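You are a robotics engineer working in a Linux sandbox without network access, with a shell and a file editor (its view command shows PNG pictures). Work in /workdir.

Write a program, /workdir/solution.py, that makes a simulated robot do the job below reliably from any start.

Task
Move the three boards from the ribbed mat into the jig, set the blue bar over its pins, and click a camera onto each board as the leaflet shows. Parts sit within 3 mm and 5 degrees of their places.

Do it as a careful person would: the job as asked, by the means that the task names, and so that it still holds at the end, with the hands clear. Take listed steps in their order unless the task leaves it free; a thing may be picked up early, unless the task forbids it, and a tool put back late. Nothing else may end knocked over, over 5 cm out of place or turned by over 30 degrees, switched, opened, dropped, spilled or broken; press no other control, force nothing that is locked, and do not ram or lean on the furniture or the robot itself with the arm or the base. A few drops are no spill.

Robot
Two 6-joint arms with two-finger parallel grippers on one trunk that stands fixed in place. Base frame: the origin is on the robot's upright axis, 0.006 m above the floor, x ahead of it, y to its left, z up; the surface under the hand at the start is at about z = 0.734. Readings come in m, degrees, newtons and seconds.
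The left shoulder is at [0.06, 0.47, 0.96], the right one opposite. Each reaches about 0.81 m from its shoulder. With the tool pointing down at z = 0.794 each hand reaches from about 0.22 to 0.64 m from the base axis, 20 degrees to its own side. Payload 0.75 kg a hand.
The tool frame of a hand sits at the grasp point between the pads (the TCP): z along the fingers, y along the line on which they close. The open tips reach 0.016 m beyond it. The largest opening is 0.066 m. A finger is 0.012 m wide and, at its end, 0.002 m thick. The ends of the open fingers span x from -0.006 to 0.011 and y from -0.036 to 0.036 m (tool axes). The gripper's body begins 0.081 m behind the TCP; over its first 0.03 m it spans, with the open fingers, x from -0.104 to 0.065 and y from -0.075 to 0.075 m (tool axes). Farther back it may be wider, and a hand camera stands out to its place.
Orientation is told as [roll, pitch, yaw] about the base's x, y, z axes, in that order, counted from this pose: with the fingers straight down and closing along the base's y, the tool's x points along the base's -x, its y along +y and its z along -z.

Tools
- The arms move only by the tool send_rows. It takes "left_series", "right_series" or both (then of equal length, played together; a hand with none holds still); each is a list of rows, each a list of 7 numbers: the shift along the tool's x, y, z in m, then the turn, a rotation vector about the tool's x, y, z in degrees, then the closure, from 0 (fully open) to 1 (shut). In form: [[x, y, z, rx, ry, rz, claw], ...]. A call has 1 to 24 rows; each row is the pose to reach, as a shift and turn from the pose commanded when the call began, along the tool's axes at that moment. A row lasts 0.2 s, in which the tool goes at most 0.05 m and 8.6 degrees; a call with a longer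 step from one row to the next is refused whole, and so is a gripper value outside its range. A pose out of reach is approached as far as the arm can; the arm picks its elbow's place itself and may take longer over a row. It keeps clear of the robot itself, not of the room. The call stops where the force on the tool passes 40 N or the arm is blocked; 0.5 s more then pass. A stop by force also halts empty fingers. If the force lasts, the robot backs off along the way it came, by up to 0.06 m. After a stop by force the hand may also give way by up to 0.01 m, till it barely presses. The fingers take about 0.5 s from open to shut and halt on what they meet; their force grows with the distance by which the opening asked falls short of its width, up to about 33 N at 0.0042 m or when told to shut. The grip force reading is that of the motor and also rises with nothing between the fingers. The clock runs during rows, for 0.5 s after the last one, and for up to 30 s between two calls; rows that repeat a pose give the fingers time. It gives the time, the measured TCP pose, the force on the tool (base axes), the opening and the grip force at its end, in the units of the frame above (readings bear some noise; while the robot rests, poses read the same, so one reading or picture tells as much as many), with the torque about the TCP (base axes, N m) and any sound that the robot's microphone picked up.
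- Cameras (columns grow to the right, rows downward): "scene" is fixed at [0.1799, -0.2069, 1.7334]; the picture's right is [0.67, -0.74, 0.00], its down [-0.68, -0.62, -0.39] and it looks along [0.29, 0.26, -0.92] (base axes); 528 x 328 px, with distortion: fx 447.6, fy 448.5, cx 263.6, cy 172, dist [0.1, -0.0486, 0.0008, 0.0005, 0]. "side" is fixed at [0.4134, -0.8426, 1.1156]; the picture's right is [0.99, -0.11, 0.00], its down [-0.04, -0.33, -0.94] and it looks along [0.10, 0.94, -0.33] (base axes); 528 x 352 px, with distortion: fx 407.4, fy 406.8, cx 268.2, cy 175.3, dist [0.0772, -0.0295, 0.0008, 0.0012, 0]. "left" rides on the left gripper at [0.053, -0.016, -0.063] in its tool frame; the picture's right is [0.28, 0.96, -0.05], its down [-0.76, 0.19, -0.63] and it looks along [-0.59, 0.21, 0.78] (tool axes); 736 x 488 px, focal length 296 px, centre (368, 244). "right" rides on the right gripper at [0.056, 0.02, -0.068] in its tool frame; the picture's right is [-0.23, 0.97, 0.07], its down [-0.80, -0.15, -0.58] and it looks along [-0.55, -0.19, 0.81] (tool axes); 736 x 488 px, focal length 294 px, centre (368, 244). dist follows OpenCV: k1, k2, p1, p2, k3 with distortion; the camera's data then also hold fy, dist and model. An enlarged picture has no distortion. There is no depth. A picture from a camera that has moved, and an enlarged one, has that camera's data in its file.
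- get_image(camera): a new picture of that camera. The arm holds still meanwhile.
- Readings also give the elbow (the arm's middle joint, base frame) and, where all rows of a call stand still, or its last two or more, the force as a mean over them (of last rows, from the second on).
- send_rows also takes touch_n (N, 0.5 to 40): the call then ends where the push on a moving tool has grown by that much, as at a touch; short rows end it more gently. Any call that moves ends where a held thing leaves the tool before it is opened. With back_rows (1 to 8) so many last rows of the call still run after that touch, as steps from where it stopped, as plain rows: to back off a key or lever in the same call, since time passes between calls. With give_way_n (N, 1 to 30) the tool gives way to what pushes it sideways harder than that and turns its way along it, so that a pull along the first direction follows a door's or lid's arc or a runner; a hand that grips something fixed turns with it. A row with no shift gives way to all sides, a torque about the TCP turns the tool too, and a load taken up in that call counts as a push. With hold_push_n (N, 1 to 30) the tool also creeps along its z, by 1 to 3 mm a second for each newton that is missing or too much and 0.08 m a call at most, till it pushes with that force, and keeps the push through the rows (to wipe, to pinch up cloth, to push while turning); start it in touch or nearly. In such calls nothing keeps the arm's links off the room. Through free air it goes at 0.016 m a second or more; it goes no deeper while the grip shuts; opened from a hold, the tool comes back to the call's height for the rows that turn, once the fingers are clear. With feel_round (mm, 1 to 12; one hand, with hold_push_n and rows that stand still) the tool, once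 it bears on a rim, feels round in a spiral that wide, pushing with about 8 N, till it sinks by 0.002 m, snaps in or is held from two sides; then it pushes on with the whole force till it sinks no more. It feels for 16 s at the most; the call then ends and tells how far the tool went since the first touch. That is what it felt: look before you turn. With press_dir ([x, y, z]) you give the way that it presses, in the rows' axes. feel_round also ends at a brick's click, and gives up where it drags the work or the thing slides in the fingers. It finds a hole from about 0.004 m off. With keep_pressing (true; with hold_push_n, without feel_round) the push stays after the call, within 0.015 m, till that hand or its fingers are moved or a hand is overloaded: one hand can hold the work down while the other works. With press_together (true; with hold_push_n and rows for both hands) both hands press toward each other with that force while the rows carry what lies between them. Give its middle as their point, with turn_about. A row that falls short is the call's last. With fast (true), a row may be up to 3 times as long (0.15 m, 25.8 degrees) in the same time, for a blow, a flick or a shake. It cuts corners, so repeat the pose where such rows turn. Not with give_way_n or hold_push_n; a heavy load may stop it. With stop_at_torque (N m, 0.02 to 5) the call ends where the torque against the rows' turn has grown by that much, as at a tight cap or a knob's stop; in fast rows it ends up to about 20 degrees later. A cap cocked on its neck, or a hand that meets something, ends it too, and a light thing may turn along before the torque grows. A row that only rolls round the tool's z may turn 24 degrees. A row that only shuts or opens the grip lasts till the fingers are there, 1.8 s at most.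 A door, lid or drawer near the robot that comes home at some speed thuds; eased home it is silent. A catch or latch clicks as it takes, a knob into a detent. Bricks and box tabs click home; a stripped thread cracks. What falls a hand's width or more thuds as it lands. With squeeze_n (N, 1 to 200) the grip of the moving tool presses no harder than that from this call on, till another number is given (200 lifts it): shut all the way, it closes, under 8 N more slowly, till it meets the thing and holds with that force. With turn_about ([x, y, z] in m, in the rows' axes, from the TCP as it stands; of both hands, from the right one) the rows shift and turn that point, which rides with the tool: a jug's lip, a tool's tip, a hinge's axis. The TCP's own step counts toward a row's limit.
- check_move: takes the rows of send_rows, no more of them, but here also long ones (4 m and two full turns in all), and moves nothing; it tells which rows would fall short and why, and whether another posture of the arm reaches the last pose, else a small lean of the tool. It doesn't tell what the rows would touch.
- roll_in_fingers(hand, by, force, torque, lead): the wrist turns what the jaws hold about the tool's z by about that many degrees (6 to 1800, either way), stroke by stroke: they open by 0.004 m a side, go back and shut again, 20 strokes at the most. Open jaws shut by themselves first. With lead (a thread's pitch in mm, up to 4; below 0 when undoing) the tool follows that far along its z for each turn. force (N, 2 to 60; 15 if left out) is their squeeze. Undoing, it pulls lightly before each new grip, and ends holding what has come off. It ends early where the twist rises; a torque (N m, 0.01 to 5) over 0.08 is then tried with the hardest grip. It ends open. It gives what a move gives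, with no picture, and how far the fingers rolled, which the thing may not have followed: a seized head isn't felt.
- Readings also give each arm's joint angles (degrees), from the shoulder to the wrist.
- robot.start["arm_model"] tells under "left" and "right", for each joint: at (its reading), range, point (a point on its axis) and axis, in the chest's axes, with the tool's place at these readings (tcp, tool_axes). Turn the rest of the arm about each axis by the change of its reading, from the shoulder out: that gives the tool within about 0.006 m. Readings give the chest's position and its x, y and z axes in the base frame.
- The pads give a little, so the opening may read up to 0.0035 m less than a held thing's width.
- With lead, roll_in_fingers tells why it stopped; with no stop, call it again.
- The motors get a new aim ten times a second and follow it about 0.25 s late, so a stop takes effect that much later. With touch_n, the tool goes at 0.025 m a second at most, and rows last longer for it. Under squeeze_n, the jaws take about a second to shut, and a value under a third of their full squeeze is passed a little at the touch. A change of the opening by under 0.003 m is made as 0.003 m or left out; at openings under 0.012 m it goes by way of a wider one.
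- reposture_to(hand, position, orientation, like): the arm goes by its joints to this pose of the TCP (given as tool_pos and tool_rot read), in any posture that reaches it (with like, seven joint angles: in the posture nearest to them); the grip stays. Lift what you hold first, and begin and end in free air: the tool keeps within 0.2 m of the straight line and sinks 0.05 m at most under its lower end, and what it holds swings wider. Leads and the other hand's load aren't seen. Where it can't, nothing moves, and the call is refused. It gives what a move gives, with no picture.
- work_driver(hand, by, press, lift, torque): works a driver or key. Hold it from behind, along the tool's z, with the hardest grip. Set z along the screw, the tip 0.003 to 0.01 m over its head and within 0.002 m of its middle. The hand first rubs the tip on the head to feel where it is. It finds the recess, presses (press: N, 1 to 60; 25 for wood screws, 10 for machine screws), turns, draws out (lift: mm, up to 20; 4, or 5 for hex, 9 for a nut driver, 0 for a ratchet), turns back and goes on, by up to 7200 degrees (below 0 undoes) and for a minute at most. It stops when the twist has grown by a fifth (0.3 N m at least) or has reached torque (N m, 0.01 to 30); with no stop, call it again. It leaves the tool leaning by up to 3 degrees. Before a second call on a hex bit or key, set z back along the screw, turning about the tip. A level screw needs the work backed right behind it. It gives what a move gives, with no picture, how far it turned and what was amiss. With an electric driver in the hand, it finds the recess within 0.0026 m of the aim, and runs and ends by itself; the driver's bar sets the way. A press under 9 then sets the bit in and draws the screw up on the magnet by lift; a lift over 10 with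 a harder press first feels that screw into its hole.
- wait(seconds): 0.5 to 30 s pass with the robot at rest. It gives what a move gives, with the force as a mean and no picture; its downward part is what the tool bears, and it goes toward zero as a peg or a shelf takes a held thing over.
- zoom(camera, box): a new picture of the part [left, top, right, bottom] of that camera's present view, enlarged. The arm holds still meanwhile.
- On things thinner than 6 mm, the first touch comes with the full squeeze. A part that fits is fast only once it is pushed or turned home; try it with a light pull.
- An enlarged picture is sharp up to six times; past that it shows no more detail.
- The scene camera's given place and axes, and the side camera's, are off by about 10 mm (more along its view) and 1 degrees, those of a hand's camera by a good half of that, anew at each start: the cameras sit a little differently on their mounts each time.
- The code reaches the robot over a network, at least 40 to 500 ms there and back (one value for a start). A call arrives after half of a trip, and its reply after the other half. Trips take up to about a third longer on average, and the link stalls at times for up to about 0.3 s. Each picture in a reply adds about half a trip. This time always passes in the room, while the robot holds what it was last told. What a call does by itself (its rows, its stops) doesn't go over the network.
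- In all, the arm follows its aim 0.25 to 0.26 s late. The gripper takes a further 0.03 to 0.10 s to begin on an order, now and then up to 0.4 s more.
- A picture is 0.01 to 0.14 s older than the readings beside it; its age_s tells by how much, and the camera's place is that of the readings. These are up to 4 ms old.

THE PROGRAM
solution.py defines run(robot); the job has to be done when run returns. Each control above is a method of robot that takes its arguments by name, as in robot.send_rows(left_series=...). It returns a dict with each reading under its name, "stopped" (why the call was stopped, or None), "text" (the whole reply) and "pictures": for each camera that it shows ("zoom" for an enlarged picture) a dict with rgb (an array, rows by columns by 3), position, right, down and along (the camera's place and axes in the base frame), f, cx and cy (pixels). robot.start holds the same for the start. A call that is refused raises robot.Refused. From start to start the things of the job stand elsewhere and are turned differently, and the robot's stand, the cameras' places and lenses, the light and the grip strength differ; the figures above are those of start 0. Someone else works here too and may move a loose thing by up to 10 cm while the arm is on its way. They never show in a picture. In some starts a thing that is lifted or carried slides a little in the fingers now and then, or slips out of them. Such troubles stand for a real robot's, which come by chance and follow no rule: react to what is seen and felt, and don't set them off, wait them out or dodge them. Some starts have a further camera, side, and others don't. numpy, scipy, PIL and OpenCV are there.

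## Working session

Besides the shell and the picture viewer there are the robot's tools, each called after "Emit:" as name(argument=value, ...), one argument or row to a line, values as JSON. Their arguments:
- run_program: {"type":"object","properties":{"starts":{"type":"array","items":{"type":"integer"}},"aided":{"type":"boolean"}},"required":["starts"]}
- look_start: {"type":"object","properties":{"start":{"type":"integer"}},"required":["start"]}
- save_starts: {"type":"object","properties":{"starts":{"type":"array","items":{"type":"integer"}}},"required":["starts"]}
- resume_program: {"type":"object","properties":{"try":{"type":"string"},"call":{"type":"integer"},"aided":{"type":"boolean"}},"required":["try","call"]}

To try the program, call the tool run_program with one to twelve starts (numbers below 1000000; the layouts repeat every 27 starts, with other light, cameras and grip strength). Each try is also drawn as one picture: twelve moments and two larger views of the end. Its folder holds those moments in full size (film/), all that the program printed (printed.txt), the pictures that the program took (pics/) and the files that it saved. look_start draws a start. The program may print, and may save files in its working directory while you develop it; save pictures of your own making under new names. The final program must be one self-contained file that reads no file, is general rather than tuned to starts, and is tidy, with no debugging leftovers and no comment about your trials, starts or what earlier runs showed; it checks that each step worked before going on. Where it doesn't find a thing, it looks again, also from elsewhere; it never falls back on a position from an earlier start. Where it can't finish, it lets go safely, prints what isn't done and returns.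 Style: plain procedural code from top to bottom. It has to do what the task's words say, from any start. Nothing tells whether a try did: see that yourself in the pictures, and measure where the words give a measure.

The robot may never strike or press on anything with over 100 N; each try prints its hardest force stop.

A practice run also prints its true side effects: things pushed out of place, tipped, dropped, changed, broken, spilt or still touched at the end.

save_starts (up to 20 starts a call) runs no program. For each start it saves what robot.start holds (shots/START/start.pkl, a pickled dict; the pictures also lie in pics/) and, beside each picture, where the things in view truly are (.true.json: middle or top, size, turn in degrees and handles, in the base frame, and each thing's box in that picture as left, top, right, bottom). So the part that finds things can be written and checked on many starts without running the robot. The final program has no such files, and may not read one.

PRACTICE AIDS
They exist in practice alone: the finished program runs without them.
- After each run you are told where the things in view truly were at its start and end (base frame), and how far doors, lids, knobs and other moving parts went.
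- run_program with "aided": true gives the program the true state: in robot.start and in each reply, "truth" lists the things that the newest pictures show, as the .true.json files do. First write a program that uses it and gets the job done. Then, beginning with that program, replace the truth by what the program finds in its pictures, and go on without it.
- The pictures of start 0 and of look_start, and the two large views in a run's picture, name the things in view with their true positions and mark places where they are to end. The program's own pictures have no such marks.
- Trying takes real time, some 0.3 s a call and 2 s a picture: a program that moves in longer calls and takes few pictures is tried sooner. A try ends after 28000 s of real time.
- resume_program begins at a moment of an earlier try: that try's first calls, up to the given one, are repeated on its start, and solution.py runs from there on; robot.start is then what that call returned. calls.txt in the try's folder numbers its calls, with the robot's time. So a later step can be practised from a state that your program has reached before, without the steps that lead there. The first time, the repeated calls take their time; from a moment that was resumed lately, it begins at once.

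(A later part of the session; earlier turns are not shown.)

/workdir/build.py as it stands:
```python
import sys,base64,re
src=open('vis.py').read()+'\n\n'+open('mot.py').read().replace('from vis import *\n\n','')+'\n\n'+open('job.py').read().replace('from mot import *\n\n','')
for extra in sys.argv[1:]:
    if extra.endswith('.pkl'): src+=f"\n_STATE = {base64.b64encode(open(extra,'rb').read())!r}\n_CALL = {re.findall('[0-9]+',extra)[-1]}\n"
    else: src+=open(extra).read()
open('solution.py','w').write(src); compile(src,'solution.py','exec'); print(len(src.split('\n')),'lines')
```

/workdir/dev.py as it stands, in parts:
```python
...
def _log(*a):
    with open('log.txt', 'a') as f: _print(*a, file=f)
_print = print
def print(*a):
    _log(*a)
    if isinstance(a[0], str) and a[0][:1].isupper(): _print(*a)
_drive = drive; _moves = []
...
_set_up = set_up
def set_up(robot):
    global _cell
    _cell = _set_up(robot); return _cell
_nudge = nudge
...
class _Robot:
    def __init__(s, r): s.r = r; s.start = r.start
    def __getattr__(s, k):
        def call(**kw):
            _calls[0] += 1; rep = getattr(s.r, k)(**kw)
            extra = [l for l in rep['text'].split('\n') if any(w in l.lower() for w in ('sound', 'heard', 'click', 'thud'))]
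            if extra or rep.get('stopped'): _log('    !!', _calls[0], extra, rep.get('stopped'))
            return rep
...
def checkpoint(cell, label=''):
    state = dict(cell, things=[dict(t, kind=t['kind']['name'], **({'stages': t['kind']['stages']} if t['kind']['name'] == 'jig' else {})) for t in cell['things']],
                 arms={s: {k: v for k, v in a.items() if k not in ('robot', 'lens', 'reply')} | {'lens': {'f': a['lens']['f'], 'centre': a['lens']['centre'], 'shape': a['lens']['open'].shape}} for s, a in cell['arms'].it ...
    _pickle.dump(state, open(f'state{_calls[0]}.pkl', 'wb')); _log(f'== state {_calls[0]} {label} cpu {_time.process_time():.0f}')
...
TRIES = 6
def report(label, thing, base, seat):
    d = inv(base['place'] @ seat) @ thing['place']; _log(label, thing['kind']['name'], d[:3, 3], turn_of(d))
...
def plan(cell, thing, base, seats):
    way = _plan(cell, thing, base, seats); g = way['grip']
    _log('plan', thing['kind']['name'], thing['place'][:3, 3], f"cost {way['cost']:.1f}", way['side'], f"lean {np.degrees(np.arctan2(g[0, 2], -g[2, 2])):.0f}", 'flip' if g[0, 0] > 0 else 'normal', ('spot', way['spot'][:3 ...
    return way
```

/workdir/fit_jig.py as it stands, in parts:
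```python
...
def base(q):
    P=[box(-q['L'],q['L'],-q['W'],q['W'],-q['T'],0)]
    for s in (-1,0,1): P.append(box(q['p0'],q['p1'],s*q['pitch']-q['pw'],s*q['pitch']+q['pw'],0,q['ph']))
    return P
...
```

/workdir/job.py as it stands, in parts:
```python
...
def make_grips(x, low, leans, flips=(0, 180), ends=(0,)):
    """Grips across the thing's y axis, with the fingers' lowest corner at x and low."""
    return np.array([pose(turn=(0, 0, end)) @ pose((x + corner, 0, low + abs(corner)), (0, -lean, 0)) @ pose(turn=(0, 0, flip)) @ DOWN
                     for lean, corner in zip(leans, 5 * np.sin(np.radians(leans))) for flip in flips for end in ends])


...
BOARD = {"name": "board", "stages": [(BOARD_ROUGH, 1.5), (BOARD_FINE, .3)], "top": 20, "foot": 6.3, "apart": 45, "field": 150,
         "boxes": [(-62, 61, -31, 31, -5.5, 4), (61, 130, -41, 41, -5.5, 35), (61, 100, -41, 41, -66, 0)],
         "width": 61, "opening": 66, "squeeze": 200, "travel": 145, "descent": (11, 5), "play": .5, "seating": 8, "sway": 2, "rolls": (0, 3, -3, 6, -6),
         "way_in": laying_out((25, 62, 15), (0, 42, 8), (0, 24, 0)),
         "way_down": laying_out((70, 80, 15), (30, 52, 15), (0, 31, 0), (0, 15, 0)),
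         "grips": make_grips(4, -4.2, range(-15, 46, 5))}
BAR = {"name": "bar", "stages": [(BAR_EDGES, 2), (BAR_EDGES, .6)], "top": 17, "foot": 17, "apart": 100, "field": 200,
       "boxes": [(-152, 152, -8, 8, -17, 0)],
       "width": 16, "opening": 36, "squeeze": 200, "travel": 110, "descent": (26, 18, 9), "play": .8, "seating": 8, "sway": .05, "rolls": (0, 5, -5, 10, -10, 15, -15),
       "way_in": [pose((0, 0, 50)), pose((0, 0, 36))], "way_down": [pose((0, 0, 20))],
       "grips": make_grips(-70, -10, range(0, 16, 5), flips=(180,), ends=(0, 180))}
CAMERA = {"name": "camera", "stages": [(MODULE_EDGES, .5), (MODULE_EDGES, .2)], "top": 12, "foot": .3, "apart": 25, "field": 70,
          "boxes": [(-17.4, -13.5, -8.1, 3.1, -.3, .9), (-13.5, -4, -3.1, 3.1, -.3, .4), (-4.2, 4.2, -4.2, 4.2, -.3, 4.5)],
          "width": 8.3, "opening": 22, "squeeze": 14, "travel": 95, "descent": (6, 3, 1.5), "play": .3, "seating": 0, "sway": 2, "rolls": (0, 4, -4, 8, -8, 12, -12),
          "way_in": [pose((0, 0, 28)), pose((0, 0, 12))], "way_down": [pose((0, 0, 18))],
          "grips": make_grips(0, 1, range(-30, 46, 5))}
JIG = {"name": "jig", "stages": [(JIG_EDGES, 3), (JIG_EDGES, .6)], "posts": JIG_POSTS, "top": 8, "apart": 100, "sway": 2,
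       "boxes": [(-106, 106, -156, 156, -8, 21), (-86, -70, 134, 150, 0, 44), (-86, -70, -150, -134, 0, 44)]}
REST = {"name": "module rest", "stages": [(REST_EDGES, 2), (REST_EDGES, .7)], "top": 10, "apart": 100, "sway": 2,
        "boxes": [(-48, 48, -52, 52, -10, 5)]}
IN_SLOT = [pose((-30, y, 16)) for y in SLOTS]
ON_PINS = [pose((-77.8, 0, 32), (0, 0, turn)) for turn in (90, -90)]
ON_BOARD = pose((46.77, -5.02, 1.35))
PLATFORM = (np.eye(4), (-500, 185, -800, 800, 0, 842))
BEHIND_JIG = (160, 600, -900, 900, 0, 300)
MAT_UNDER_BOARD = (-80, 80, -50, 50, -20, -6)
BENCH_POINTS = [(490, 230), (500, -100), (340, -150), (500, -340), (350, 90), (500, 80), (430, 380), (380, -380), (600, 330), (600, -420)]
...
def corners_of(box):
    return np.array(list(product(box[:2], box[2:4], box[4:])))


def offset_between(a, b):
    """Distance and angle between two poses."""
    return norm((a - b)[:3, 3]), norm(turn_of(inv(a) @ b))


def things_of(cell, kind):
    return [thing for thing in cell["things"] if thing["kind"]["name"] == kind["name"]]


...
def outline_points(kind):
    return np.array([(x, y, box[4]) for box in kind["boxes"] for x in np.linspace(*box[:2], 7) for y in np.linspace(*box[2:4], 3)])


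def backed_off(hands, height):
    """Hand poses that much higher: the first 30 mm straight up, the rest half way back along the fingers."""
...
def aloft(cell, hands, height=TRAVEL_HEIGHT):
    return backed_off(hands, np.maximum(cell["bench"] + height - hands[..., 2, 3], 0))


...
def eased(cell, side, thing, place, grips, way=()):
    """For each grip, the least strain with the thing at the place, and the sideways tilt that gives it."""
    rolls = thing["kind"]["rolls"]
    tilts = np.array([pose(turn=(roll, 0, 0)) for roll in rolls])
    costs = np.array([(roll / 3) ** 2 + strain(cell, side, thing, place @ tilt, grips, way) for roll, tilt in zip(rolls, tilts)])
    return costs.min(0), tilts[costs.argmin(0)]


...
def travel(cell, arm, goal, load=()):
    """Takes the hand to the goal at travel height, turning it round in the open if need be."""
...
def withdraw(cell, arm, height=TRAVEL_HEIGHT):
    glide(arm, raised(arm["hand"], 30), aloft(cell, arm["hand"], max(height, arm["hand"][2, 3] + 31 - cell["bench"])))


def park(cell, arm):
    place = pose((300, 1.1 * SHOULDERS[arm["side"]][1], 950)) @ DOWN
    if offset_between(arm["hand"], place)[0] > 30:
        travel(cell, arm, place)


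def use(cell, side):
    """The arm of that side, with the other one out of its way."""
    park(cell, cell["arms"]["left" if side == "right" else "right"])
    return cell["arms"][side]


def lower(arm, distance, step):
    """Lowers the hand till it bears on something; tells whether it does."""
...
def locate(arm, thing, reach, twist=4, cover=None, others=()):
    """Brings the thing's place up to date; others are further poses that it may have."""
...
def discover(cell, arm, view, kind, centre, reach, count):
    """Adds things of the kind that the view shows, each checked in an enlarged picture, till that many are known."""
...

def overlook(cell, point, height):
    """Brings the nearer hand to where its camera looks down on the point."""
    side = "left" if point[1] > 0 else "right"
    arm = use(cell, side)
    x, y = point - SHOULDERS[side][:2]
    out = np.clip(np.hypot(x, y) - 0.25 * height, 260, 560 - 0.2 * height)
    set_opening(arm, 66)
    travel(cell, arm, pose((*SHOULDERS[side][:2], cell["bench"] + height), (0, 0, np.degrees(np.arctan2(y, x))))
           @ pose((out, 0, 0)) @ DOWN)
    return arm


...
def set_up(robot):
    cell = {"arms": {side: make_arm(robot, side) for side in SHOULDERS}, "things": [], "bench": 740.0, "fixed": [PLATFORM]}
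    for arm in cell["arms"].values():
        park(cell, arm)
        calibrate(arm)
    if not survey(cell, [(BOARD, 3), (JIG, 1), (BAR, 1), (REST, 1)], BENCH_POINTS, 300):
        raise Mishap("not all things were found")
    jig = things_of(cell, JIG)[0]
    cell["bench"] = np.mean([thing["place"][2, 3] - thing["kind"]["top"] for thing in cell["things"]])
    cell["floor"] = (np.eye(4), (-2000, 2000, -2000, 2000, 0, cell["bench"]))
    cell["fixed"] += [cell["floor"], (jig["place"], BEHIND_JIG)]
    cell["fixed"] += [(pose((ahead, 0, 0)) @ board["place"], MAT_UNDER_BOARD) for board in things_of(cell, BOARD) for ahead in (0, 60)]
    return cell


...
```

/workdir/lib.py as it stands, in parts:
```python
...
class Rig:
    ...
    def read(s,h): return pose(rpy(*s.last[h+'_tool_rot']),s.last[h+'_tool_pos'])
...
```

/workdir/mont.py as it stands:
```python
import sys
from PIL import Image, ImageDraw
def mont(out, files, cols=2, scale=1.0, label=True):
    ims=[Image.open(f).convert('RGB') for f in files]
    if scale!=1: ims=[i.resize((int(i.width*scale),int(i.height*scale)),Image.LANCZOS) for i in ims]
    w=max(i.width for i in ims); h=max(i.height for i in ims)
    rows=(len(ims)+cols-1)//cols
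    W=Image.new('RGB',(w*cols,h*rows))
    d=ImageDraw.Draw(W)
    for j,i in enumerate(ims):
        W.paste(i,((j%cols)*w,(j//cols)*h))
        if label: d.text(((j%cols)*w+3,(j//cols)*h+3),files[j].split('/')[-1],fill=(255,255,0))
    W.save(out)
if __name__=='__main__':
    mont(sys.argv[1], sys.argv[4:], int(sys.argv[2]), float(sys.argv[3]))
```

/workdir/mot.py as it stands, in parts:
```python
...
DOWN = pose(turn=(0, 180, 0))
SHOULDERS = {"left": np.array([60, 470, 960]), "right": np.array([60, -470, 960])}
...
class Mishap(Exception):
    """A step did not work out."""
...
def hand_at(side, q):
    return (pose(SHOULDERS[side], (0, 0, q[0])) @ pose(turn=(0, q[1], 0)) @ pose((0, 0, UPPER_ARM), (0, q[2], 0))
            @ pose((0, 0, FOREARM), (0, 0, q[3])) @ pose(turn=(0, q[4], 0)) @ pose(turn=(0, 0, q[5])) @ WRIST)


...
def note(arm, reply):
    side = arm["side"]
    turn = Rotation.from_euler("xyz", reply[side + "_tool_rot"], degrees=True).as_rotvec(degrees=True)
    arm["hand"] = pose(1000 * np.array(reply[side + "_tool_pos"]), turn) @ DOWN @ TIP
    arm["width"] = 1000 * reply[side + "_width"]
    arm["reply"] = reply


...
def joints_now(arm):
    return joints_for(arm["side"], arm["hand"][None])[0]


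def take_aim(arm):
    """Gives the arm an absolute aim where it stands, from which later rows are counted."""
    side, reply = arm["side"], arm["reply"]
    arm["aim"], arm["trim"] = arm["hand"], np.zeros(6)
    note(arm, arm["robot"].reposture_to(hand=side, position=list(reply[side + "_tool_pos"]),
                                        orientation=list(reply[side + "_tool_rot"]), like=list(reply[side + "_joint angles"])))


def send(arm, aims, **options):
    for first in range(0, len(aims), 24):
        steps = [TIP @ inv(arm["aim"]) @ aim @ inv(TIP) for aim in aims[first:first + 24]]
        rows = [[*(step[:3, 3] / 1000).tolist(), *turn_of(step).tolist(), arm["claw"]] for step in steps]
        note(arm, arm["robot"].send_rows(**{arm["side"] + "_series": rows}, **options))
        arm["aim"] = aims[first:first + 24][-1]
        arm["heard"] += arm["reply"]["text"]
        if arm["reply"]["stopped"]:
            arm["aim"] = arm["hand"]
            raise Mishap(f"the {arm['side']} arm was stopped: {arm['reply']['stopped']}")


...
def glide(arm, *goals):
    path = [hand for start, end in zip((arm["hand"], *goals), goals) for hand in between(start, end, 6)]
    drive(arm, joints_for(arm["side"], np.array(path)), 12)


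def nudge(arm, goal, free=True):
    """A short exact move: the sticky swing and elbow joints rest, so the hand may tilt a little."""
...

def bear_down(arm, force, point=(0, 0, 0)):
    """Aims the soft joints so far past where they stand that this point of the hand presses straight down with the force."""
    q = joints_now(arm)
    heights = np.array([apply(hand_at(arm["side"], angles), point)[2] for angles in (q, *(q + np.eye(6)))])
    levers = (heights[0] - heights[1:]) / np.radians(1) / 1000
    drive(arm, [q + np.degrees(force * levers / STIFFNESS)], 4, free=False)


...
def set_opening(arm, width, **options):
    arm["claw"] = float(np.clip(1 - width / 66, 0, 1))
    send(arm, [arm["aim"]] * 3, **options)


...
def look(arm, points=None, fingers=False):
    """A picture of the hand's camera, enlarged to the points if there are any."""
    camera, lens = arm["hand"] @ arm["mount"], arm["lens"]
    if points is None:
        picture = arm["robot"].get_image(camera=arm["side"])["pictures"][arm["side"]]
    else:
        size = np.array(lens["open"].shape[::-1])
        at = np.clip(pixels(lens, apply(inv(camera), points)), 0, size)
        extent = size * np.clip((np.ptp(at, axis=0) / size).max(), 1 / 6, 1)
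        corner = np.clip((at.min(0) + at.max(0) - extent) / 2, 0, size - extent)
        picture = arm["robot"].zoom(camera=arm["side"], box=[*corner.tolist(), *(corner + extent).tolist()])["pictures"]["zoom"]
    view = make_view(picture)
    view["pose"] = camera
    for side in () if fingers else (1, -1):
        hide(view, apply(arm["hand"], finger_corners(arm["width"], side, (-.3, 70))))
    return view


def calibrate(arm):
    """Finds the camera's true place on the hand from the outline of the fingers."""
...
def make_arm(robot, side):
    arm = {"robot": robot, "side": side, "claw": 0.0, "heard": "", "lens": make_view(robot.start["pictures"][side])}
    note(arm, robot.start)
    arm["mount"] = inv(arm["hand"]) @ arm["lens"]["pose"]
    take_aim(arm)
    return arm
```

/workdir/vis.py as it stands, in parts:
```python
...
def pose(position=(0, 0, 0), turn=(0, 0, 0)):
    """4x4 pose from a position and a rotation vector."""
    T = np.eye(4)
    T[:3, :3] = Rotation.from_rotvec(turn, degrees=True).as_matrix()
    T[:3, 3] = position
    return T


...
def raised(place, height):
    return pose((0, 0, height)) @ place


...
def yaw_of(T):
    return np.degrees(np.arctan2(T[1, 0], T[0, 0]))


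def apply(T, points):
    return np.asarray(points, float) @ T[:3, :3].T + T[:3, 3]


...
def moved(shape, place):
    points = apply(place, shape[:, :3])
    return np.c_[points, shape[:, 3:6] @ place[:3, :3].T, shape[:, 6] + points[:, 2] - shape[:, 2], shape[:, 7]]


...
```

```bash
cd /workdir && python - <<'E'
s=open('job.py').read()
a=s.index('def overlook'); 
s=s[:a]+'''def overlook(cell, side, point, height):
    """Brings the hand to where its camera looks down on the point."""
    arm = use(cell, side)
    x, y = point - SHOULDERS[side][:2]
    out = np.clip(np.hypot(x, y) - 0.25 * height, 260, 560 - 0.2 * height)
    set_opening(arm, 66)
    travel(cell, arm, pose((*SHOULDERS[side][:2], cell["bench"] + height), (0, 0, np.degrees(np.arctan2(y, x))))
           @ pose((out, 0, 0)) @ DOWN)
    return arm


def survey(cell, wanted, points, reach, side=None):
    """Looks round one point after another till the wanted number of each kind is known; tells whether it is."""
    for point in np.array(points):
        if all(len(things_of(cell, kind)) >= count for kind, count in wanted):
            break
        arm = overlook(cell, side or ("left" if point[1] > 0 else "right"), point, min(reach + 80, 280))
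        centre = pose((*point, cell["bench"]))
        view = look(arm, apply(centre, corners_of((-reach - 15, reach + 15) * 2 + (0, 15))))
        for kind, count in wanted:
            if len(things_of(cell, kind)) < count:
                discover(cell, arm, view, kind, raised(centre, kind["top"]), reach, count)
    return all(len(things_of(cell, kind)) >= count for kind, count in wanted)


def search(cell, kind, count, place, side=None):
    """Looks for that many further things of the kind at the place and all round it; gives those found."""
    known = len(things_of(cell, kind))
    points = [place[:2, 3] + 1.3 * kind["field"] * np.array(step) for step in sorted(product((0, -1, 1), repeat=2), key=norm)]
    survey(cell, [(kind, known + count)], points, kind["field"], side)
    return things_of(cell, kind)[known:]


# ---------------------------------------------------------------- handling


def close_in(arm, goal, play, height_play, free=True):
    """Nudges the hand till it stands at the goal; it isn't lifted for a trifle, as the shoulder jerks when it turns back."""
    sunk = 0
    for _ in range(6):
        nudge(arm, raised(goal, sunk), free)
        *aside, above = (arm["hand"] - goal)[:3, 3]
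        if above > 8:
            raise Mishap("the hand's way down is blocked")
        if norm(aside) < play and abs(above) < height_play:
            return
        sunk = above if -height_play < above < 0 else 0


def pick(cell, arm, thing, grip):
    kind = thing["kind"]
    tilt = eased(cell, arm["side"], thing, thing["place"], grip[None])[1][0]
    grip = tilt @ grip
    set_opening(arm, kind["opening"])
    travel(cell, arm, aloft(cell, thing["place"] @ grip))
    locate(arm, thing, 32, 10)
    for height, reach in ((40, 8), (9, 4)):
        glide(arm, backed_off(thing["place"] @ grip, height))
        locate(arm, thing, reach)
    close_in(arm, raised(thing["place"] @ grip, 6), 1.2, 2)
    locate(arm, thing, 2, 2)
    close_in(arm, thing["place"] @ grip, 1, 1)
    set_opening(arm, 0, squeeze_n=kind["squeeze"])
    thing.update(grip=inv(thing["place"] @ tilt) @ arm["hand"], side=arm["side"])
    withdraw(cell, arm, kind["travel"])
    check_hold(arm, thing)


def holds(arm, thing):
    return abs(arm["width"] - thing["kind"]["width"] + 1) < 3.5


def check_hold(arm, thing):
    """Measures how the thing sits in the fingers; it may have slid or turned between them."""
    if not holds(arm, thing):
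        raise Mishap(f"the {thing['kind']['name']} is not in the fingers")
    thing["place"], *turned = (arm["hand"] @ pose(turn=(0, turn, 0)) @ inv(thing["grip"]) for turn in (0, 7, -7, 14, -14, 21, -21))
    locate(arm, thing, 5, others=turned)
    thing["grip"] = inv(thing["place"]) @ arm["hand"]


def carry(cell, arm, thing, goal):
    kind, grip = thing["kind"], thing["grip"]
    travel(cell, arm, aloft(cell, goal @ grip, kind["travel"]), [apply(inv(grip), outline_points(kind))])
    check_hold(arm, thing)


def let_go(arm, thing):
    bear_down(arm, 0)
    thing.update(place=arm["hand"] @ inv(thing.pop("grip")), misses=0)
    set_opening(arm, min(thing["kind"]["width"] + 5, 66))
    glide(arm, raised(arm["hand"], 30))


def set_down(cell, arm, thing, spot):
    way = thing["kind"]["way_down"]
    carry(cell, arm, thing, spot @ way[0])
    glide(arm, *(spot @ step @ thing["grip"] for step in way))
    if not lower(arm, 40, 5):
        raise Mishap("the bench was not felt")
    let_go(arm, thing)
    thing["relays"] = thing.get("relays", 0) + 1


def press_home(arm, thing, base, seat):
    """Presses the held thing down; tells whether it is heard to snap in, or else is seen to lie on its seat."""
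    kind = thing["kind"]
    for force in kind["seating"]:
        if "snap" not in arm["heard"]:
            bear_down(arm, force)
    if kind is CAMERA:
        return "snap" in arm["heard"]
    check_hold(arm, thing)
    locate(arm, base, 3, 2, thing)
    report("pressed", thing, base, seat)
    offset = inv(base["place"] @ seat) @ thing["place"]
    return offset[2, 3] - 0.36 * kind["width"] * abs(offset[2, 1]) < kind["proud"]


def on_seat(arm, thing, base, seat, reach):
    locate(arm, thing, reach)
    locate(arm, base, reach, 3, thing)
    report("check", thing, base, seat)
    distance, angle = offset_between(base["place"] @ seat, thing["place"])
    return distance < 1 + thing["kind"]["proud"] and angle < 4


def set_in(cell, arm, thing, base, seat):
    """Puts the held thing on its seat on the base, guided by the hand's camera."""
    kind, arm["heard"] = thing["kind"], ""

    def tilted():
        return seat @ eased(cell, arm["side"], thing, base["place"] @ seat, thing["grip"][None], kind["way_in"])[1][0]

    carry(cell, arm, thing, base["place"] @ tilted() @ kind["way_in"][0])
    locate(arm, base, 32 + 10 * thing.get("misses", 0), 8, thing)
    goal = tilted()
    for steps in (kind["way_in"][:1], kind["way_in"][1:]):
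        glide(arm, *(base["place"] @ goal @ step @ thing["grip"] for step in steps))
        check_hold(arm, thing)
        locate(arm, base, 6, 3, thing)
    for _ in range(4):
        for height in kind["descent"]:
            close_in(arm, raised(base["place"] @ goal @ thing["grip"], height), kind["play"] + height / 20, 2, height == kind["descent"][0])
            check_hold(arm, thing)
            locate(arm, base, 2, 2, thing)
            report("descent", thing, base, seat)
        nudge(arm, raised(base["place"] @ goal @ thing["grip"], -0.5), free=False)
        if press_home(arm, thing, base, seat):
            break
        bear_down(arm, 0)
    else:
        raise Mishap(f"the {kind['name']} does not go home")
    let_go(arm, thing)
    set_opening(arm, 66)
    if not on_seat(arm, thing, base, seat, 6):
        raise Mishap(f"the {kind['name']} is not on its seat")


def recover(cell, arm, thing):
    """Gets the hand clear after a mishap. Unless the thing is still held it is looked for anew; gives it if it is found."""
    kind = thing["kind"]
    if "grip" in thing and holds(arm, thing):
        withdraw(cell, arm, kind["travel"])
        take_aim(arm)
        thing.update(place=arm["hand"] @ inv(thing["grip"]), misses=thing.get("misses", 0) + 1)
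        return [thing]
    if "grip" in thing:
        thing["place"] = arm["hand"] @ inv(thing.pop("grip"))
    set_opening(arm, max(arm["width"], min(kind["width"] + 5, 66)))
    withdraw(cell, arm)
    take_aim(arm)
    cell["things"] = [other for other in cell["things"] if other is not thing]
    return search(cell, kind, 1, thing["place"], arm["side"])


def bring(cell, kind, base, seats):
    """Brings the handiest thing of the kind to a seat on the base, by way of the bench if no one grip suits both ends."""
    chosen, upset = [], None
    for _ in range(TRIES):
        try:
            if upset:
                chosen, upset = recover(cell, *upset), None
            things = chosen or [thing for thing in things_of(cell, kind) if "seat" not in thing]
            if not things:
                break
            way, thing = min(((plan(cell, thing, base, seats), thing) for thing in things), key=lambda pair: pair[0]["cost"])
            upset = cell["arms"][way["side"]], thing
            arm = use(cell, way["side"])
            if "grip" not in thing:
                pick(cell, arm, thing, way["grip"])
            if "seat" in way:
                set_in(cell, arm, thing, base, way["seat"])
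                thing.update(base=base, seat=way["seat"])
                return thing
            set_down(cell, arm, thing, way["spot"])
            chosen, upset = [thing], None
        except Mishap as mishap:
            print("Trying again, as", mishap)
    raise Mishap(f"no {kind['name']} could be put in its place")


def load_jig(jig, board):
    """A seated board hides the pad under it, and from now on helps to find the jig."""
    place = inv(jig["place"]) @ board["place"]
    place = pose((*place[:2, 3], board["seat"][2, 3]), (0, 0, yaw_of(place)))
    stages = [(np.vstack([own[(abs(own[:, 1] - place[1, 3]) > 45) | (own[:, 0] < -100)], moved(added, place)]), min(grain, 2))
              for (own, grain), (added, _) in zip(jig["kind"]["stages"], BOARD["stages"])]
    jig["kind"] = {**jig["kind"], "stages": stages}


# ---------------------------------------------------------------- the job


def set_up(cell):
    for arm in cell["arms"].values():
        take_aim(arm)
        park(cell, arm)
        calibrate(arm)
    if not survey(cell, [(BOARD, 3), (JIG, 1), (BAR, 1)], BENCH_POINTS, 300):
        raise Mishap("not all things were found")
    cell["bench"] = np.mean([thing["place"][2, 3] - thing["kind"]["top"] for thing in cell["things"]])
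    cell["floor"] = (np.eye(4), (-2000, 2000, -2000, 2000, 0, cell["bench"]))
    cell["fixed"] += [cell["floor"], (things_of(cell, JIG)[0]["place"], BEHIND_JIG)]
    cell["fixed"] += [(pose((ahead, 0, 0)) @ board["place"], MAT_UNDER_BOARD) for board in things_of(cell, BOARD) for ahead in (0, 60)]


def work(cell, undone):
    jig = things_of(cell, JIG)[0]
    for seat in IN_SLOT[sum("seat" in board for board in things_of(cell, BOARD)):]:
        load_jig(jig, bring(cell, BOARD, jig, [seat]))
        undone.pop(0)
    if "seat" not in things_of(cell, BAR)[0]:
        bring(cell, BAR, jig, ON_PINS)
        undone.pop(0)
    if not things_of(cell, CAMERA):
        if not survey(cell, [(REST, 1)], sorted(BENCH_POINTS, key=lambda point: norm(point - apply(jig["place"], BESIDE_JIG)[:2])), 200):
            raise Mishap("the cameras' rest was not found")
        search(cell, CAMERA, 4, things_of(cell, REST)[0]["place"])
    boards = sorted(things_of(cell, BOARD), key=lambda board: -board["seat"][1, 3])
    for board in boards[sum("seat" in camera for camera in things_of(cell, CAMERA)):]:
        bring(cell, CAMERA, board, [ON_BOARD])
        undone.pop(0)


def clear_hands(cell):
    """Puts down what is still held and takes both hands out of the way."""
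    for thing in cell["things"]:
        if "grip" in thing:
            lower(cell["arms"][thing["side"]], 200, 5)
            let_go(cell["arms"][thing["side"]], thing)
    for arm in cell["arms"].values():
        park(cell, arm)


def run(robot):
    cell = {"arms": {side: make_arm(robot, side) for side in SHOULDERS}, "things": [], "bench": 740.0, "fixed": [PLATFORM]}
    undone = ["board 1", "board 2", "board 3", "the bar", "camera 1", "camera 2", "camera 3"]
    try:
        set_up(cell)
        work(cell, undone)
    except Mishap as mishap:
        print("Giving up, as", mishap)
    try:
        clear_hands(cell)
    except Mishap as mishap:
        print("The hands are not clear, as", mishap)
    print("Not done: " + ", ".join(undone) if undone else "Done.")
'''
s=s.replace('"play": .5, "seating": 8,','"play": .4, "seating": (8,), "proud": 1.2,')
s=s.replace('"descent": (26, 18, 9), "play": .8, "seating": 8,','"descent": (28, 19, 9), "play": 0, "seating": (8,), "proud": 2,')
s=s.replace('"squeeze": 14, "travel": 95, "descent": (6, 3, 1.5), "play": .3, "seating": 0,','"squeeze": 32, "travel": 95, "descent": (5,), "play": .5, "seating": (9, 14, 19, 24, 30), "proud": 1.5,')
s=s.replace('make_grips(0, 1, range(-30, 46, 5))','make_grips(0, 1, range(-30, 51, 5))')
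s=s.replace("MAT_UNDER_BOARD =","BESIDE_JIG = (-50, -260, 0)\nMAT_UNDER_BOARD =")
s=s.replace("[(BOARD, 3), (JIG, 1), (BAR, 1)], BENCH","[(BOARD, 3), (JIG, 1), (BAR, 1), (REST, 1)], BENCH")
s=s.replace('''        if not survey(cell, [(REST, 1)], sorted(BENCH_POINTS, key=lambda point: norm(point - apply(jig["place"], BESIDE_JIG)[:2])), 200):
            raise Mishap("the cameras' rest was not found")
''','').replace("BESIDE_JIG = (-50, -260, 0)\n","")
s=s.replace('"play": 0, "seating": (8,), "proud": 2','"play": .3, "seating": (8,), "proud": 2')
open('job.py','w').write(s)

s=open('mot.py').read()
s=s.replace('''def take_aim(arm):''','''def call(arm, control, **arguments):
    try:
        return getattr(arm["robot"], control)(**arguments)
    except arm["robot"].Refused as refusal:
        raise Mishap(f"the robot refused a call: {refusal}") from None


def take_aim(arm):''')
s=s.replace('''    side, reply = arm["side"], arm["reply"]
    arm["aim"], arm["trim"] = arm["hand"], np.zeros(6)
    note(arm, arm["robot"].reposture_to(hand=side, position=list(reply[side + "_tool_pos"]),
                                        orientation=list(reply[side + "_tool_rot"]), like=list(reply[side + "_joint angles"])))
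''','''    position, orientation, angles = (list(arm["reply"][arm["side"] + name]) for name in ("_tool_pos", "_tool_rot", "_joint angles"))
    reply = call(arm, "reposture_to", hand=arm["side"], position=position, orientation=orientation, like=angles)
    arm["aim"], arm["trim"] = arm["hand"], np.zeros(6)
    note(arm, reply)
''')
s=s.replace('''arm["robot"].send_rows(**{arm["side"] + "_series": rows}, **options)''','''call(arm, "send_rows", **{arm["side"] + "_series": rows}, **options)''')
s=s.replace('''arm["robot"].get_image(camera=arm["side"])''','''call(arm, "get_image", camera=arm["side"])''')
s=s.replace('''arm["robot"].zoom(camera''','''call(arm, "zoom", camera''')
s=s.replace('''    take_aim(arm)
    return arm''','''    return arm''')
s=s.replace('''def bear_down(arm, force, point=(0, 0, 0)):
    """Aims the soft joints so far past where they stand that this point of the hand presses straight down with the force."""
    q = joints_now(arm)
    heights = np.array([apply(hand_at(arm["side"], angles), point)[2] for angles''','''def bear_down(arm, force):
    """Aims the soft joints so far past where they stand that the finger tips press straight down with the force."""
    q = joints_now(arm)
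    heights = np.array([hand_at(arm["side"], angles)[2, 3] for angles''')
open('mot.py','w').write(s)

s=open('dev.py').read()
s=s.replace('''def set_up(robot):
    global _cell
    _cell = _set_up(robot); return _cell''','''def set_up(cell):
    global _cell
    _cell = cell; _set_up(cell)''')
s=s.replace("s.r = r; s.start = r.start","s.r = r; s.start = r.start; s.Refused = r.Refused")
s=s.replace("things=[dict(t, kind=t['kind']['name'],","things=[dict(t, base=None, kind=t['kind']['name'],")
s=s.replace("    if isinstance(a[0], str) and a[0][:1].isupper(): _print(*a)","    if isinstance(a[0], str) and a[0][:1].isupper(): _print(f'c{_calls[0]}', ' '.join(map(str, a)).replace('Trying again, as ', '')[:100])")
s+='''_bear_down = bear_down
def bear_down(arm, force):
    z = arm['hand'][:3, 3]; _bear_down(arm, force)
    if force: _log(f"    press c{_calls[0]} {force} moved {arm['hand'][:3, 3] - z} F{arm['reply'][arm['side'] + '_contact_force']} q{joints_now(arm)[1:3]} w{arm['width']:.1f}")
'''
open('dev.py','w').write(s)
E
python build.py dev.py
```

```text
1082 lines
```

Emit:
run_program(
  starts=[14,13,26,10],
)

```text
start 14: the program ran to its end; ended at 755 s after 379 calls; force stops 0; side effects: none; picture: runs/031_start14/film.png
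truly, at the start (base frame, m): terminal board middle [0.518, 0.286, 0.756], turned 64.0 degrees; terminal board middle [0.489, 0.171, 0.756], turned 72.0 degrees; terminal board middle [0.432, 0.088, 0.756], turned 80.0 degrees; hold-down bar middle [0.352, -0.24, 0.745], turned 71.0 degrees; scanner camera module middle [0.478, -0.401, 0.754], turned -95.0 degrees; scanner camera module middle [0.482, -0.45, 0.754], turned -87.0 degrees; scanner camera module middle [0.525, -0.4, 0.754], turned -72.0 degrees; scanner camera module middle [0.536, -0.443, 0.754], turned -83.0 degrees; third receipt printer middle [0.337, 0.105, 0.761], turned to -12.8 degrees (shut 0.0, open 40.0); second receipt printer middle [0.398, 0.201, 0.761], turned to -12.9 degrees (shut 0.0, open 40.0); ribbed foam mat middle [0.513, 0.169, 0.744], turned -111.0 degrees; first receipt printer middle [0.433, 0.329, 0.761], turned to -12.9 degrees (shut 0.0, open 40.0); module rest middle [0.505, -0.422, 0.744], turned -84.0 degrees
truly, at the end (base frame, m): terminal board middle [0.543, -0.081, 0.76], turned -95.0 degrees; terminal board middle [0.527, -0.264, 0.76], turned -95.0 degrees; terminal board middle [0.535, -0.172, 0.76], turned -95.0 degrees; hold-down bar middle [0.488, -0.167, 0.77], turned 85.0 degrees; scanner camera module middle [0.478, -0.401, 0.754], turned -95.0 degrees; scanner camera module middle [0.579, -0.093, 0.764], turned -99.0 degrees; scanner camera module middle [0.525, -0.4, 0.754], turned -72.0 degrees; scanner camera module middle [0.536, -0.443, 0.754], turned -83.0 degrees; module rest middle [0.505, -0.422, 0.744], turned -84.0 degrees; second receipt printer middle [0.621, -0.272, 0.773], turned to -0.0 degrees (shut 0.0, open 40.0)
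truly, parts that move: third receipt printer turns from 0 (shut) to 40 (open) degrees: -12.8 at the start, -85 to 0 on the way, -0 at the end; second receipt printer turns from 0 (shut) to 40 (open) degrees: -12.9 at the start, -85 to 0.1 on the way, -0 at the end; first receipt printer turns from 0 (shut) to 40 (open) degrees: -12.9 at the start, -85 to 1.1 on the way, -0 at the end
c327 the board was not seen where it was expected
c332 the board was not seen where it was expected
c337 the board was not seen where it was expected
c367 the board was not seen where it was expected
c373 the right arm was stopped: stopped in row 7 (right hand): the held thing left the tool; the commande
c373 Giving up, as no camera could be put in its place
c379 Not done: camera 1, camera 2, camera 3
real 477 cpu 46

start 13: the program ran to its end; ended at 893 s after 394 calls; force stops 0; side effects: none; picture: runs/031_start13/film.png
truly, at the start (base frame, m): terminal board middle [0.431, 0.408, 0.754], turned 102.0 degrees; terminal board middle [0.494, 0.324, 0.754], turned 93.0 degrees; terminal board middle [0.504, 0.249, 0.754], turned -85.0 degrees; hold-down bar middle [0.329, -0.07, 0.743], turned -32.0 degrees; scanner camera module middle [0.44, -0.258, 0.752], turned -63.0 degrees; scanner camera module middle [0.435, -0.302, 0.752], turned 96.0 degrees; scanner camera module middle [0.492, -0.265, 0.752], turned -99.0 degrees; scanner camera module middle [0.482, -0.311, 0.752], turned -110.0 degrees; module rest middle [0.46, -0.284, 0.742], turned -99.0 degrees; second receipt printer middle [0.398, 0.321, 0.759], turned to -12.9 degrees (shut 0.0, open 40.0); first receipt printer middle [0.337, 0.388, 0.759], turned to -12.9 degrees (shut 0.0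, open 40.0)
truly, at the end (base frame, m): terminal board middle [0.554, -0.095, 0.758], turned -88.0 degrees; terminal board middle [0.552, -0.002, 0.758], turned -88.0 degrees; terminal board middle [0.549, 0.09, 0.758], turned -88.0 degrees; hold-down bar middle [0.504, -0.003, 0.768], turned -88.0 degrees; scanner camera module middle [0.44, -0.258, 0.752], turned -63.0 degrees; scanner camera module middle [0.435, -0.302, 0.752], turned 96.0 degrees; scanner camera module middle [0.492, -0.265, 0.752], turned -99.0 degrees; scanner camera module middle [0.589, 0.084, 0.762], turned -88.0 degrees; ribbed foam mat middle [0.506, 0.347, 0.742], turned -72.0 degrees; module rest middle [0.46, -0.284, 0.742], turned -99.0 degrees
truly, parts that move: second receipt printer turns from 0 (shut) to 40 (open) degrees: -12.9 at the start, -85 to -0 on the way, -0 at the end; first receipt printer turns from 0 (shut) to 40 (open) degrees: -12.9 at the start, -85 to 0.1 on the way, -0 at the end; third receipt printer turns from 0 (shut) to 40 (open) degrees: 0 at the start, -85 to 0 on the way, -0 at the end
c338 the board was not seen where it was expected
c343 the board was not seen where it was expected
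c348 the board was not seen where it was expected
c377 the board was not seen where it was expected
c377 Giving up, as no camera could be put in its place
c394 Not done: camera 1, camera 2, camera 3
real 519 cpu 52

start 26: the program ran to its end; ended at 881 s after 431 calls; force stops 0; side effects: none; picture: runs/031_start26/film.png
truly, at the start (base frame, m): terminal board middle [0.376, 0.375, 0.76], turned 92.0 degrees; terminal board middle [0.395, 0.284, 0.76], turned 99.0 degrees; terminal board middle [0.418, 0.162, 0.76], turned 111.0 degrees; hold-down bar middle [0.406, -0.052, 0.749], turned -87.0 degrees; scanner camera module middle [0.479, -0.276, 0.758], turned -85.0 degrees; scanner camera module middle [0.497, -0.324, 0.758], turned -74.0 degrees; scanner camera module middle [0.531, -0.26, 0.758], turned -81.0 degrees; scanner camera module middle [0.546, -0.307, 0.758], turned -72.0 degrees; third receipt printer middle [0.328, 0.129, 0.765], turned to -12.8 degrees (shut 0.0, open 40.0); second receipt printer middle [0.3, 0.27, 0.765], turned to -12.9 degrees (shut 0.0, open 40.0); ribbed foam mat middle [0.421, 0.278, 0.747], turned -81.0 degrees; first receipt printer middle [0.28, 0.373, 0.765], turned to -12.8 degrees (shut 0.0, open 40.0); module rest middle [0.514, -0.291, 0.748], turned -71.0 degrees
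truly, at the end (base frame, m): terminal board middle [0.544, 0.086, 0.764], turned -86.0 degrees; terminal board middle [0.55, -0.006, 0.764], turned -86.0 degrees; terminal board middle [0.557, -0.098, 0.764], turned -86.0 degrees; hold-down bar middle [0.503, -0.009, 0.774], turned -86.0 degrees; scanner camera module middle [0.478, -0.226, 0.745], turned 116.0 degrees; scanner camera module middle [0.376, -0.058, 0.743], turned -121.0 degrees; scanner camera module middle [0.531, -0.26, 0.758], turned -81.0 degrees; scanner camera module middle [0.546, -0.307, 0.758], turned -72.0 degrees; ribbed foam mat middle [0.424, 0.278, 0.747], turned -81.0 degrees; module rest middle [0.514, -0.291, 0.748], turned -71.0 degrees
truly, parts that move: third receipt printer turns from 0 (shut) to 40 (open) degrees: -12.8 at the start, -85 to 0.6 on the way, -0 at the end; second receipt printer turns from 0 (shut) to 40 (open) degrees: -12.9 at the start, -85 to 0.7 on the way, -0 at the end; first receipt printer turns from 0 (shut) to 40 (open) degrees: -12.8 at the start, -85 to -0 on the way, -0 at the end
c236 the right arm was stopped: stopped in row 10 (right hand): the held thing left the tool; the command
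c315 the right arm was stopped: stopped in row 16 (right hand): the held thing left the tool; the command
c383 the camera was not seen where it was expected
c410 the board was not seen where it was expected
c415 the board was not seen where it was expected
c428 Giving up, as no camera could be put in its place
c431 Not done: camera 1, camera 2, camera 3
real 508 cpu 56

start 10: the program ran to its end; ended at 1218 s after 538 calls; force stops 0; side effects: none; picture: runs/031_start10/film.png
truly, at the start (base frame, m): terminal board middle [0.471, 0.2, 0.758], turned 89.0 degrees; terminal board middle [0.457, 0.1, 0.758], turned 87.0 degrees; terminal board middle [0.474, -0.005, 0.758], turned 106.0 degrees; hold-down bar middle [0.243, -0.226, 0.747], turned -107.0 degrees; scanner camera module middle [0.499, -0.463, 0.755], turned -61.0 degrees; scanner camera module middle [0.519, -0.505, 0.755], turned -63.0 degrees; scanner camera module middle [0.546, -0.438, 0.755], turned 112.0 degrees; scanner camera module middle [0.562, -0.485, 0.755], turned 118.0 degrees; third receipt printer middle [0.382, -0.03, 0.762], turned to -12.9 degrees (shut 0.0, open 40.0); second receipt printer middle [0.361, 0.106, 0.762], turned to -12.9 degrees (shut 0.0, open 40.0); first receipt printer middle [0.375, 0.203, 0.762], turned to -12.9 degrees (shut 0.0, open 40.0); ribbed foam mat middle [0.501, 0.104, 0.745], turned -86.0 degrees; module rest middle [0.532, -0.472, 0.746], turned -65.0 degrees
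truly, at the end (base frame, m): terminal board middle [0.508, -0.319, 0.762], turned -101.0 degrees; terminal board middle [0.525, -0.229, 0.762], turned -101.0 degrees; terminal board middle [0.543, -0.139, 0.762], turned -100.0 degrees; hold-down bar middle [0.479, -0.219, 0.772], turned 79.0 degrees; scanner camera module middle [0.545, -0.334, 0.766], turned -101.0 degrees; scanner camera module middle [0.563, -0.243, 0.766], turned -101.0 degrees; scanner camera module middle [0.581, -0.153, 0.766], turned -100.0 degrees; scanner camera module middle [0.562, -0.485, 0.755], turned 118.0 degrees; module rest middle [0.532, -0.472, 0.746], turned -65.0 degrees; first receipt printer middle [0.601, -0.334, 0.774], turned to -0.0 degrees (shut 0.0, open 40.0)
truly, parts that move: third receipt printer turns from 0 (shut) to 40 (open) degrees: -12.9 at the start, -85 to 0.2 on the way, -0 at the end; second receipt printer turns from 0 (shut) to 40 (open) degrees: -12.9 at the start, -85 to 0.3 on the way, -0 at the end; first receipt printer turns from 0 (shut) to 40 (open) degrees: -12.9 at the start, -85 to 0.5 on the way, -0 at the end
c43 the right arm was stopped: stopped in row 11 (right hand): the held thing left the tool; the command
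c220 the left arm was stopped: stopped in row 18 (left hand): the held thing left the tool; the commanded
c264 the board was not seen where it was expected
c399 the camera is not in the fingers
c538 Done.
real 677 cpu 44
```

```bash
cd /workdir; cp job.py job_031.py; for s in 14 13 26 10; do echo "--- $s"; sed -n '/== state [0-9]* camera/,$p' runs/031_start$s/log.txt | grep -v "nudge\|^plan\|check_hold\|pick r[248] " | cut -c1-130 | head -32; done
```

```text
--- 14
== state 308 camera cpu 30
  #107 c312 camera pick r32 q1.00 d[14.2 13.   3.7] [-1.8 -1.7  0.1]
== state 322 set_in cpu 38
  #113 c327 board set_in<set_in r32 q0.26 d[ 33.  -15.8  -8.3] [-0.1 -0.2  0.9]
Trying again, as the board was not seen where it was expected
== state 329 set_in cpu 40
  #115 c332 board set_in<set_in r42 q0.18 d[ 39.2  -9.5 -11.7] [ 0.   0.5 -9. ]
Trying again, as the board was not seen where it was expected
== state 334 set_in cpu 42
  #117 c337 board set_in<set_in r52 q0.20 d[52.4  9.4 10.4] [ 0.2 -0.2  5.3]
Trying again, as the board was not seen where it was expected
  #119 c354 camera pick r32 q1.00 d[ -2.1 -11.1  -6.1] [-0.4  0.9  3.8]
== state 364 set_in cpu 45
  #125 c367 board set_in<set_in r32 q0.24 d[26.6 -8.8  9.7] [ 0.4  0.8 -5.9]
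Trying again, as the board was not seen where it was expected
== state 369 set_in cpu 46
  #127 c372 board set_in<set_in r42 q0.81 d[ 0.7 -4.2 -0.6] [-0.1 -0.7 -0.6]
    !! 373 [] stopped in row 7 (right hand): the held thing left the tool; the commanded pose is now the measured one
Trying again, as the right arm was stopped: stopped in row 7 (right hand): the held thing left the tool; the commanded pose is now
Giving up, as no camera could be put in its place
Not done: camera 1, camera 2, camera 3
--- 13
== state 292 camera cpu 29
  #101 c295 camera pick r32 q1.00 d[-0.8 -0.3  0.5] [0.3 1.2 0.1]
  #107 c325 camera pick r32 q1.00 d[-4.2  5.6 -1.4] [-0.2  0.   0.7]
== state 335 set_in cpu 46
  #113 c338 board set_in<set_in r32 q0.34 d[ 22.3 -14.2  -6.1] [ 0.2 -0.4 -2. ]
Trying again, as the board was not seen where it was expected
== state 340 set_in cpu 46
  #115 c343 board set_in<set_in r42 q0.39 d[ 24.  -10.3  -2.2] [ 0.1  0.3 -6.7]
Trying again, as the board was not seen where it was expected
== state 345 set_in cpu 48
  #117 c348 board set_in<set_in r52 q0.35 d[ 23.6 -10.3  -9.2] [-0.2 -0.4  1.5]
Trying again, as the board was not seen where it was expected
  #119 c364 camera pick r32 q1.00 d[-2.  -0.8 -0.7] [-0.   0.1 -0.2]
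== state 374 set_in cpu 51
  #125 c377 board set_in<set_in r32 q0.33 d[24.1  0.2 -9.1] [-0.1 -0.7 -4.2]
Trying again, as the board was not seen where it was expected
Giving up, as no camera could be put in its place
    !! 389 ['heard: snap'] None
Not done: camera 1, camera 2, camera 3
--- 26
== state 298 camera cpu 28
  #106 c301 camera pick r32 q1.00 d[3.9 0.8 3.7] [-0.   0.7  0.1]
    !! 315 ['heard: thud'] stopped in row 16 (right hand): the held thing left the tool; the commanded pose is now the measured on
Trying again, as the right arm was stopped: stopped in row 16 (right hand): the held thing left the tool; the commanded pose is no
  #110 c348 camera pick r32 q1.00 d[1.9 1.2 2.9] [-0.2  0.8 -0.2]
  #116 c383 camera pick r32 q0.22 d[12.4 18.4  1.3] [ 0.   0.  -2.3]
Trying again, as the camera was not seen where it was expected
  #117 c391 camera discover<survey r2.5 q0.76 d[ 0.1 -0.1 -0.8] [ 0.2  3.6 -0.2]
  #118 c395 camera pick r32 q1.00 d[ 6.4  4.  -8.7] [ 0.1 -1.2  0.4]
== state 407 set_in cpu 54
  #124 c410 board set_in<set_in r32 q0.20 d[23.3  6.5  9.3] [0.1 0.1 3. ]
Trying again, as the board was not seen where it was expected
== state 412 set_in cpu 54
  #126 c415 board set_in<set_in r42 q0.22 d[ 27.2 -42.5   3.9] [-0.4 -0.2 -9.1]
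Trying again, as the board was not seen where it was expected
Giving up, as no camera could be put in its place
Not done: camera 1, camera 2, camera 3
--- 10
== state 382 camera cpu 35
  #120 c385 camera pick r32 q1.00 d[-1.   1.2  3.1] [-0.6 -0.3 -0.3]
Trying again, as the camera is not in the fingers
  #124 c406 camera discover<survey r2.5 q1.00 d[ 0.2 -0.1  0.5] [ 0.3 -0.1 -0.1]
  #125 c409 camera pick r32 q1.00 d[-0.1 -0.5  1.7] [-0.4 -0.2 -0.4]
== state 421 set_in cpu 37
  #131 c425 board set_in<set_in r32 q0.74 d[ 0.1 -2.7 -0.3] [-0.4  0.2 -0.2]
  #133 c428 board set_in<set_in r6 q0.67 d[-0.7  0.8  0.1] [ 0.2 -0.5 -0. ]
  #135 c431 board set_in<set_in r6 q0.66 d[ 0.1  0.6 -0.2] [-0.1  0.2  0.1]
  #137 c441 board set_in<set_in r2 q0.69 d[-1.  -0.6 -0.2] [-0.  0.  0.]
descent camera [ 1.6 -0.3  4.4] [-0.1  0.   0. ]
    !! 443 ['heard: snap'] None
    press c443 9 moved [ 0.3 -0.6 -1.2] F[3.7, 2.4, 8.6] q[67.7 43.1] w7.1
  #138 c448 camera on_seat<set_in r6 q1.00 d[ 1.2 -0.2 -0.1] [-0.1 -0.3  0.7]
  #139 c449 board on_seat<set_in r6 q0.77 d[ 1.1 -0.5 -0.1] [-0.   0.   0.6]
check camera [ 0.1 -0.   0.1] [-0.1  0.2  0.1]
== state 449 camera cpu 39
  #140 c455 camera pick r32 q0.91 d[-3.9  2.4 -2.3] [-1.2  0.4  0. ]
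== state 465 set_in cpu 39
  #146 c470 board set_in<set_in r32 q0.75 d[-2.6 -2.6 -0.8] [-0.6  0.3 -0.2]
  #148 c473 board set_in<set_in r6 q0.71 d[-0.7  1.2  0.3] [-0.3 -0.4  0. ]
  #150 c476 board set_in<set_in r6 q0.63 d[0.2 0.5 0.1] [-0.1  0.2  0.1]
  #152 c484 board set_in<set_in r2 q0.66 d[-0.6  0.9  0.1] [-0.  -0.1  0.1]
descent camera [-0.6 -2.5  2.6] [-0.3  0.4 -0.3]
    !! 486 ['heard: snap'] None
    press c486 9 moved [-0.5  0.1 -1. ] F[1.7, 0.0, 8.7] q[53.7 72.8] w7.1
  #153 c491 camera on_seat<set_in r6 q0.90 d[ 0.3 -0.2 -0.3] [ 0.  -0.3 -0.1]
  #154 c492 board on_seat<set_in r6 q0.80 d[ 0.7 -1.  -0.3] [ 0.   0.  -0.1]
check camera [ 0.1 -0.   0.3] [-0.2 -0.1  0. ]
== state 492 camera cpu 42
  #155 c498 camera pick r32 q1.00 d[-1.6  1.7 -1.4] [-0.8  0.5  0.2]
== state 510 set_in cpu 42
```

```bash
cd /workdir && python mont.py v/a.png 3 0.7 runs/031_start14/ov/{113,127}.jpg runs/031_start13/ov/113.jpg runs/031_start26/ov/{124,116}.jpg runs/031_start10/ov/131.jpg; grep -B12 -A3 "not in the fingers" runs/031_start10/log.txt | cut -c1-140;  grep -B4 "board was not" runs/031_start10/log.txt | cut -c1-140
```

```text
plan camera [ 541.1 -441.7  750.3] cost 1.8 right lean 20 flip 
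  #120 c385 camera pick r32 q1.00 d[-1.   1.2  3.1] [-0.6 -0.3 -0.3]
  #121 c387 camera pick r8 q1.00 d[-0.5 -0.4  0.6] [-0.3 -0.4 -0. ]
  #122 c389 camera pick r4 q1.00 d[ 0.3 -0.4  0.1] [ 0.1 -0.   0.1]
    nudge c390 [-1.   0.9 -3.3] miss [-0.4  0.2 -1. ] spare [30.] F[-6.1, 0.0, 0.5] w22.4
  #123 c391 camera pick r2 q1.00 d[-0.4  0.4 -0. ] [-0.  0.  0.]
    nudge c392 [ 1.  -0.4 -5. ] miss [0.4 0.7 1.8] spare [29.5] F[-2.8, -0.3, 0.3] w22.4
    nudge c393 [-0.4 -0.7 -1.8] miss [0.4 0.7 1.8] spare [29.5] F[-3.2, 0.5, 0.6] w22.4
    nudge c394 [-0.4 -0.7 -1.8] miss [1.8 0.6 1.1] spare [29.3] F[-0.5, -0.8, 1.0] w22.4
    nudge c395 [-1.8 -0.6 -1.1] miss [-1.1 -0.9 -0.6] spare [28.6] F[-2.1, -0.6, 0.9] w22.4
    nudge c396 [1.1 0.9 0. ] miss [-1.   0.5 -2.2] spare [28.2] F[-2.1, 0.1, 0.9] w22.4
    nudge c397 [ 1.  -0.5  2.9] miss [ 2.8 -0.3  2.3] spare [28.5] F[2.8, -0.3, -1.6] w22.4
Trying again, as the camera is not in the fingers
  #124 c406 camera discover<survey r2.5 q1.00 d[ 0.2 -0.1  0.5] [ 0.3 -0.1 -0.1]
plan camera [ 543.  -444.8  751.6] cost 1.7 right lean 20 flip 
  #125 c409 camera pick r32 q1.00 d[-0.1 -0.5  1.7] [-0.4 -0.2 -0.4]
    nudge c254 [ 0.1 -1.1 -5. ] miss [0.1 1.  4.9] spare [44.2] F[-3.4, 3.4, 8.0] w59.8
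plan board [286.7  50.4 743.7] cost 2.2 right lean 10 flip 
  #73 c262 board pick r32 q0.92 d[ 5.  -6.8  0.8] [-1.   0.6  2.6]
  #74 c264 board pick r8 q0.05 d[ 6.6 10.8 -0.3] [-0.   0.1 -1.1]
Trying again, as the board was not seen where it was expected
```

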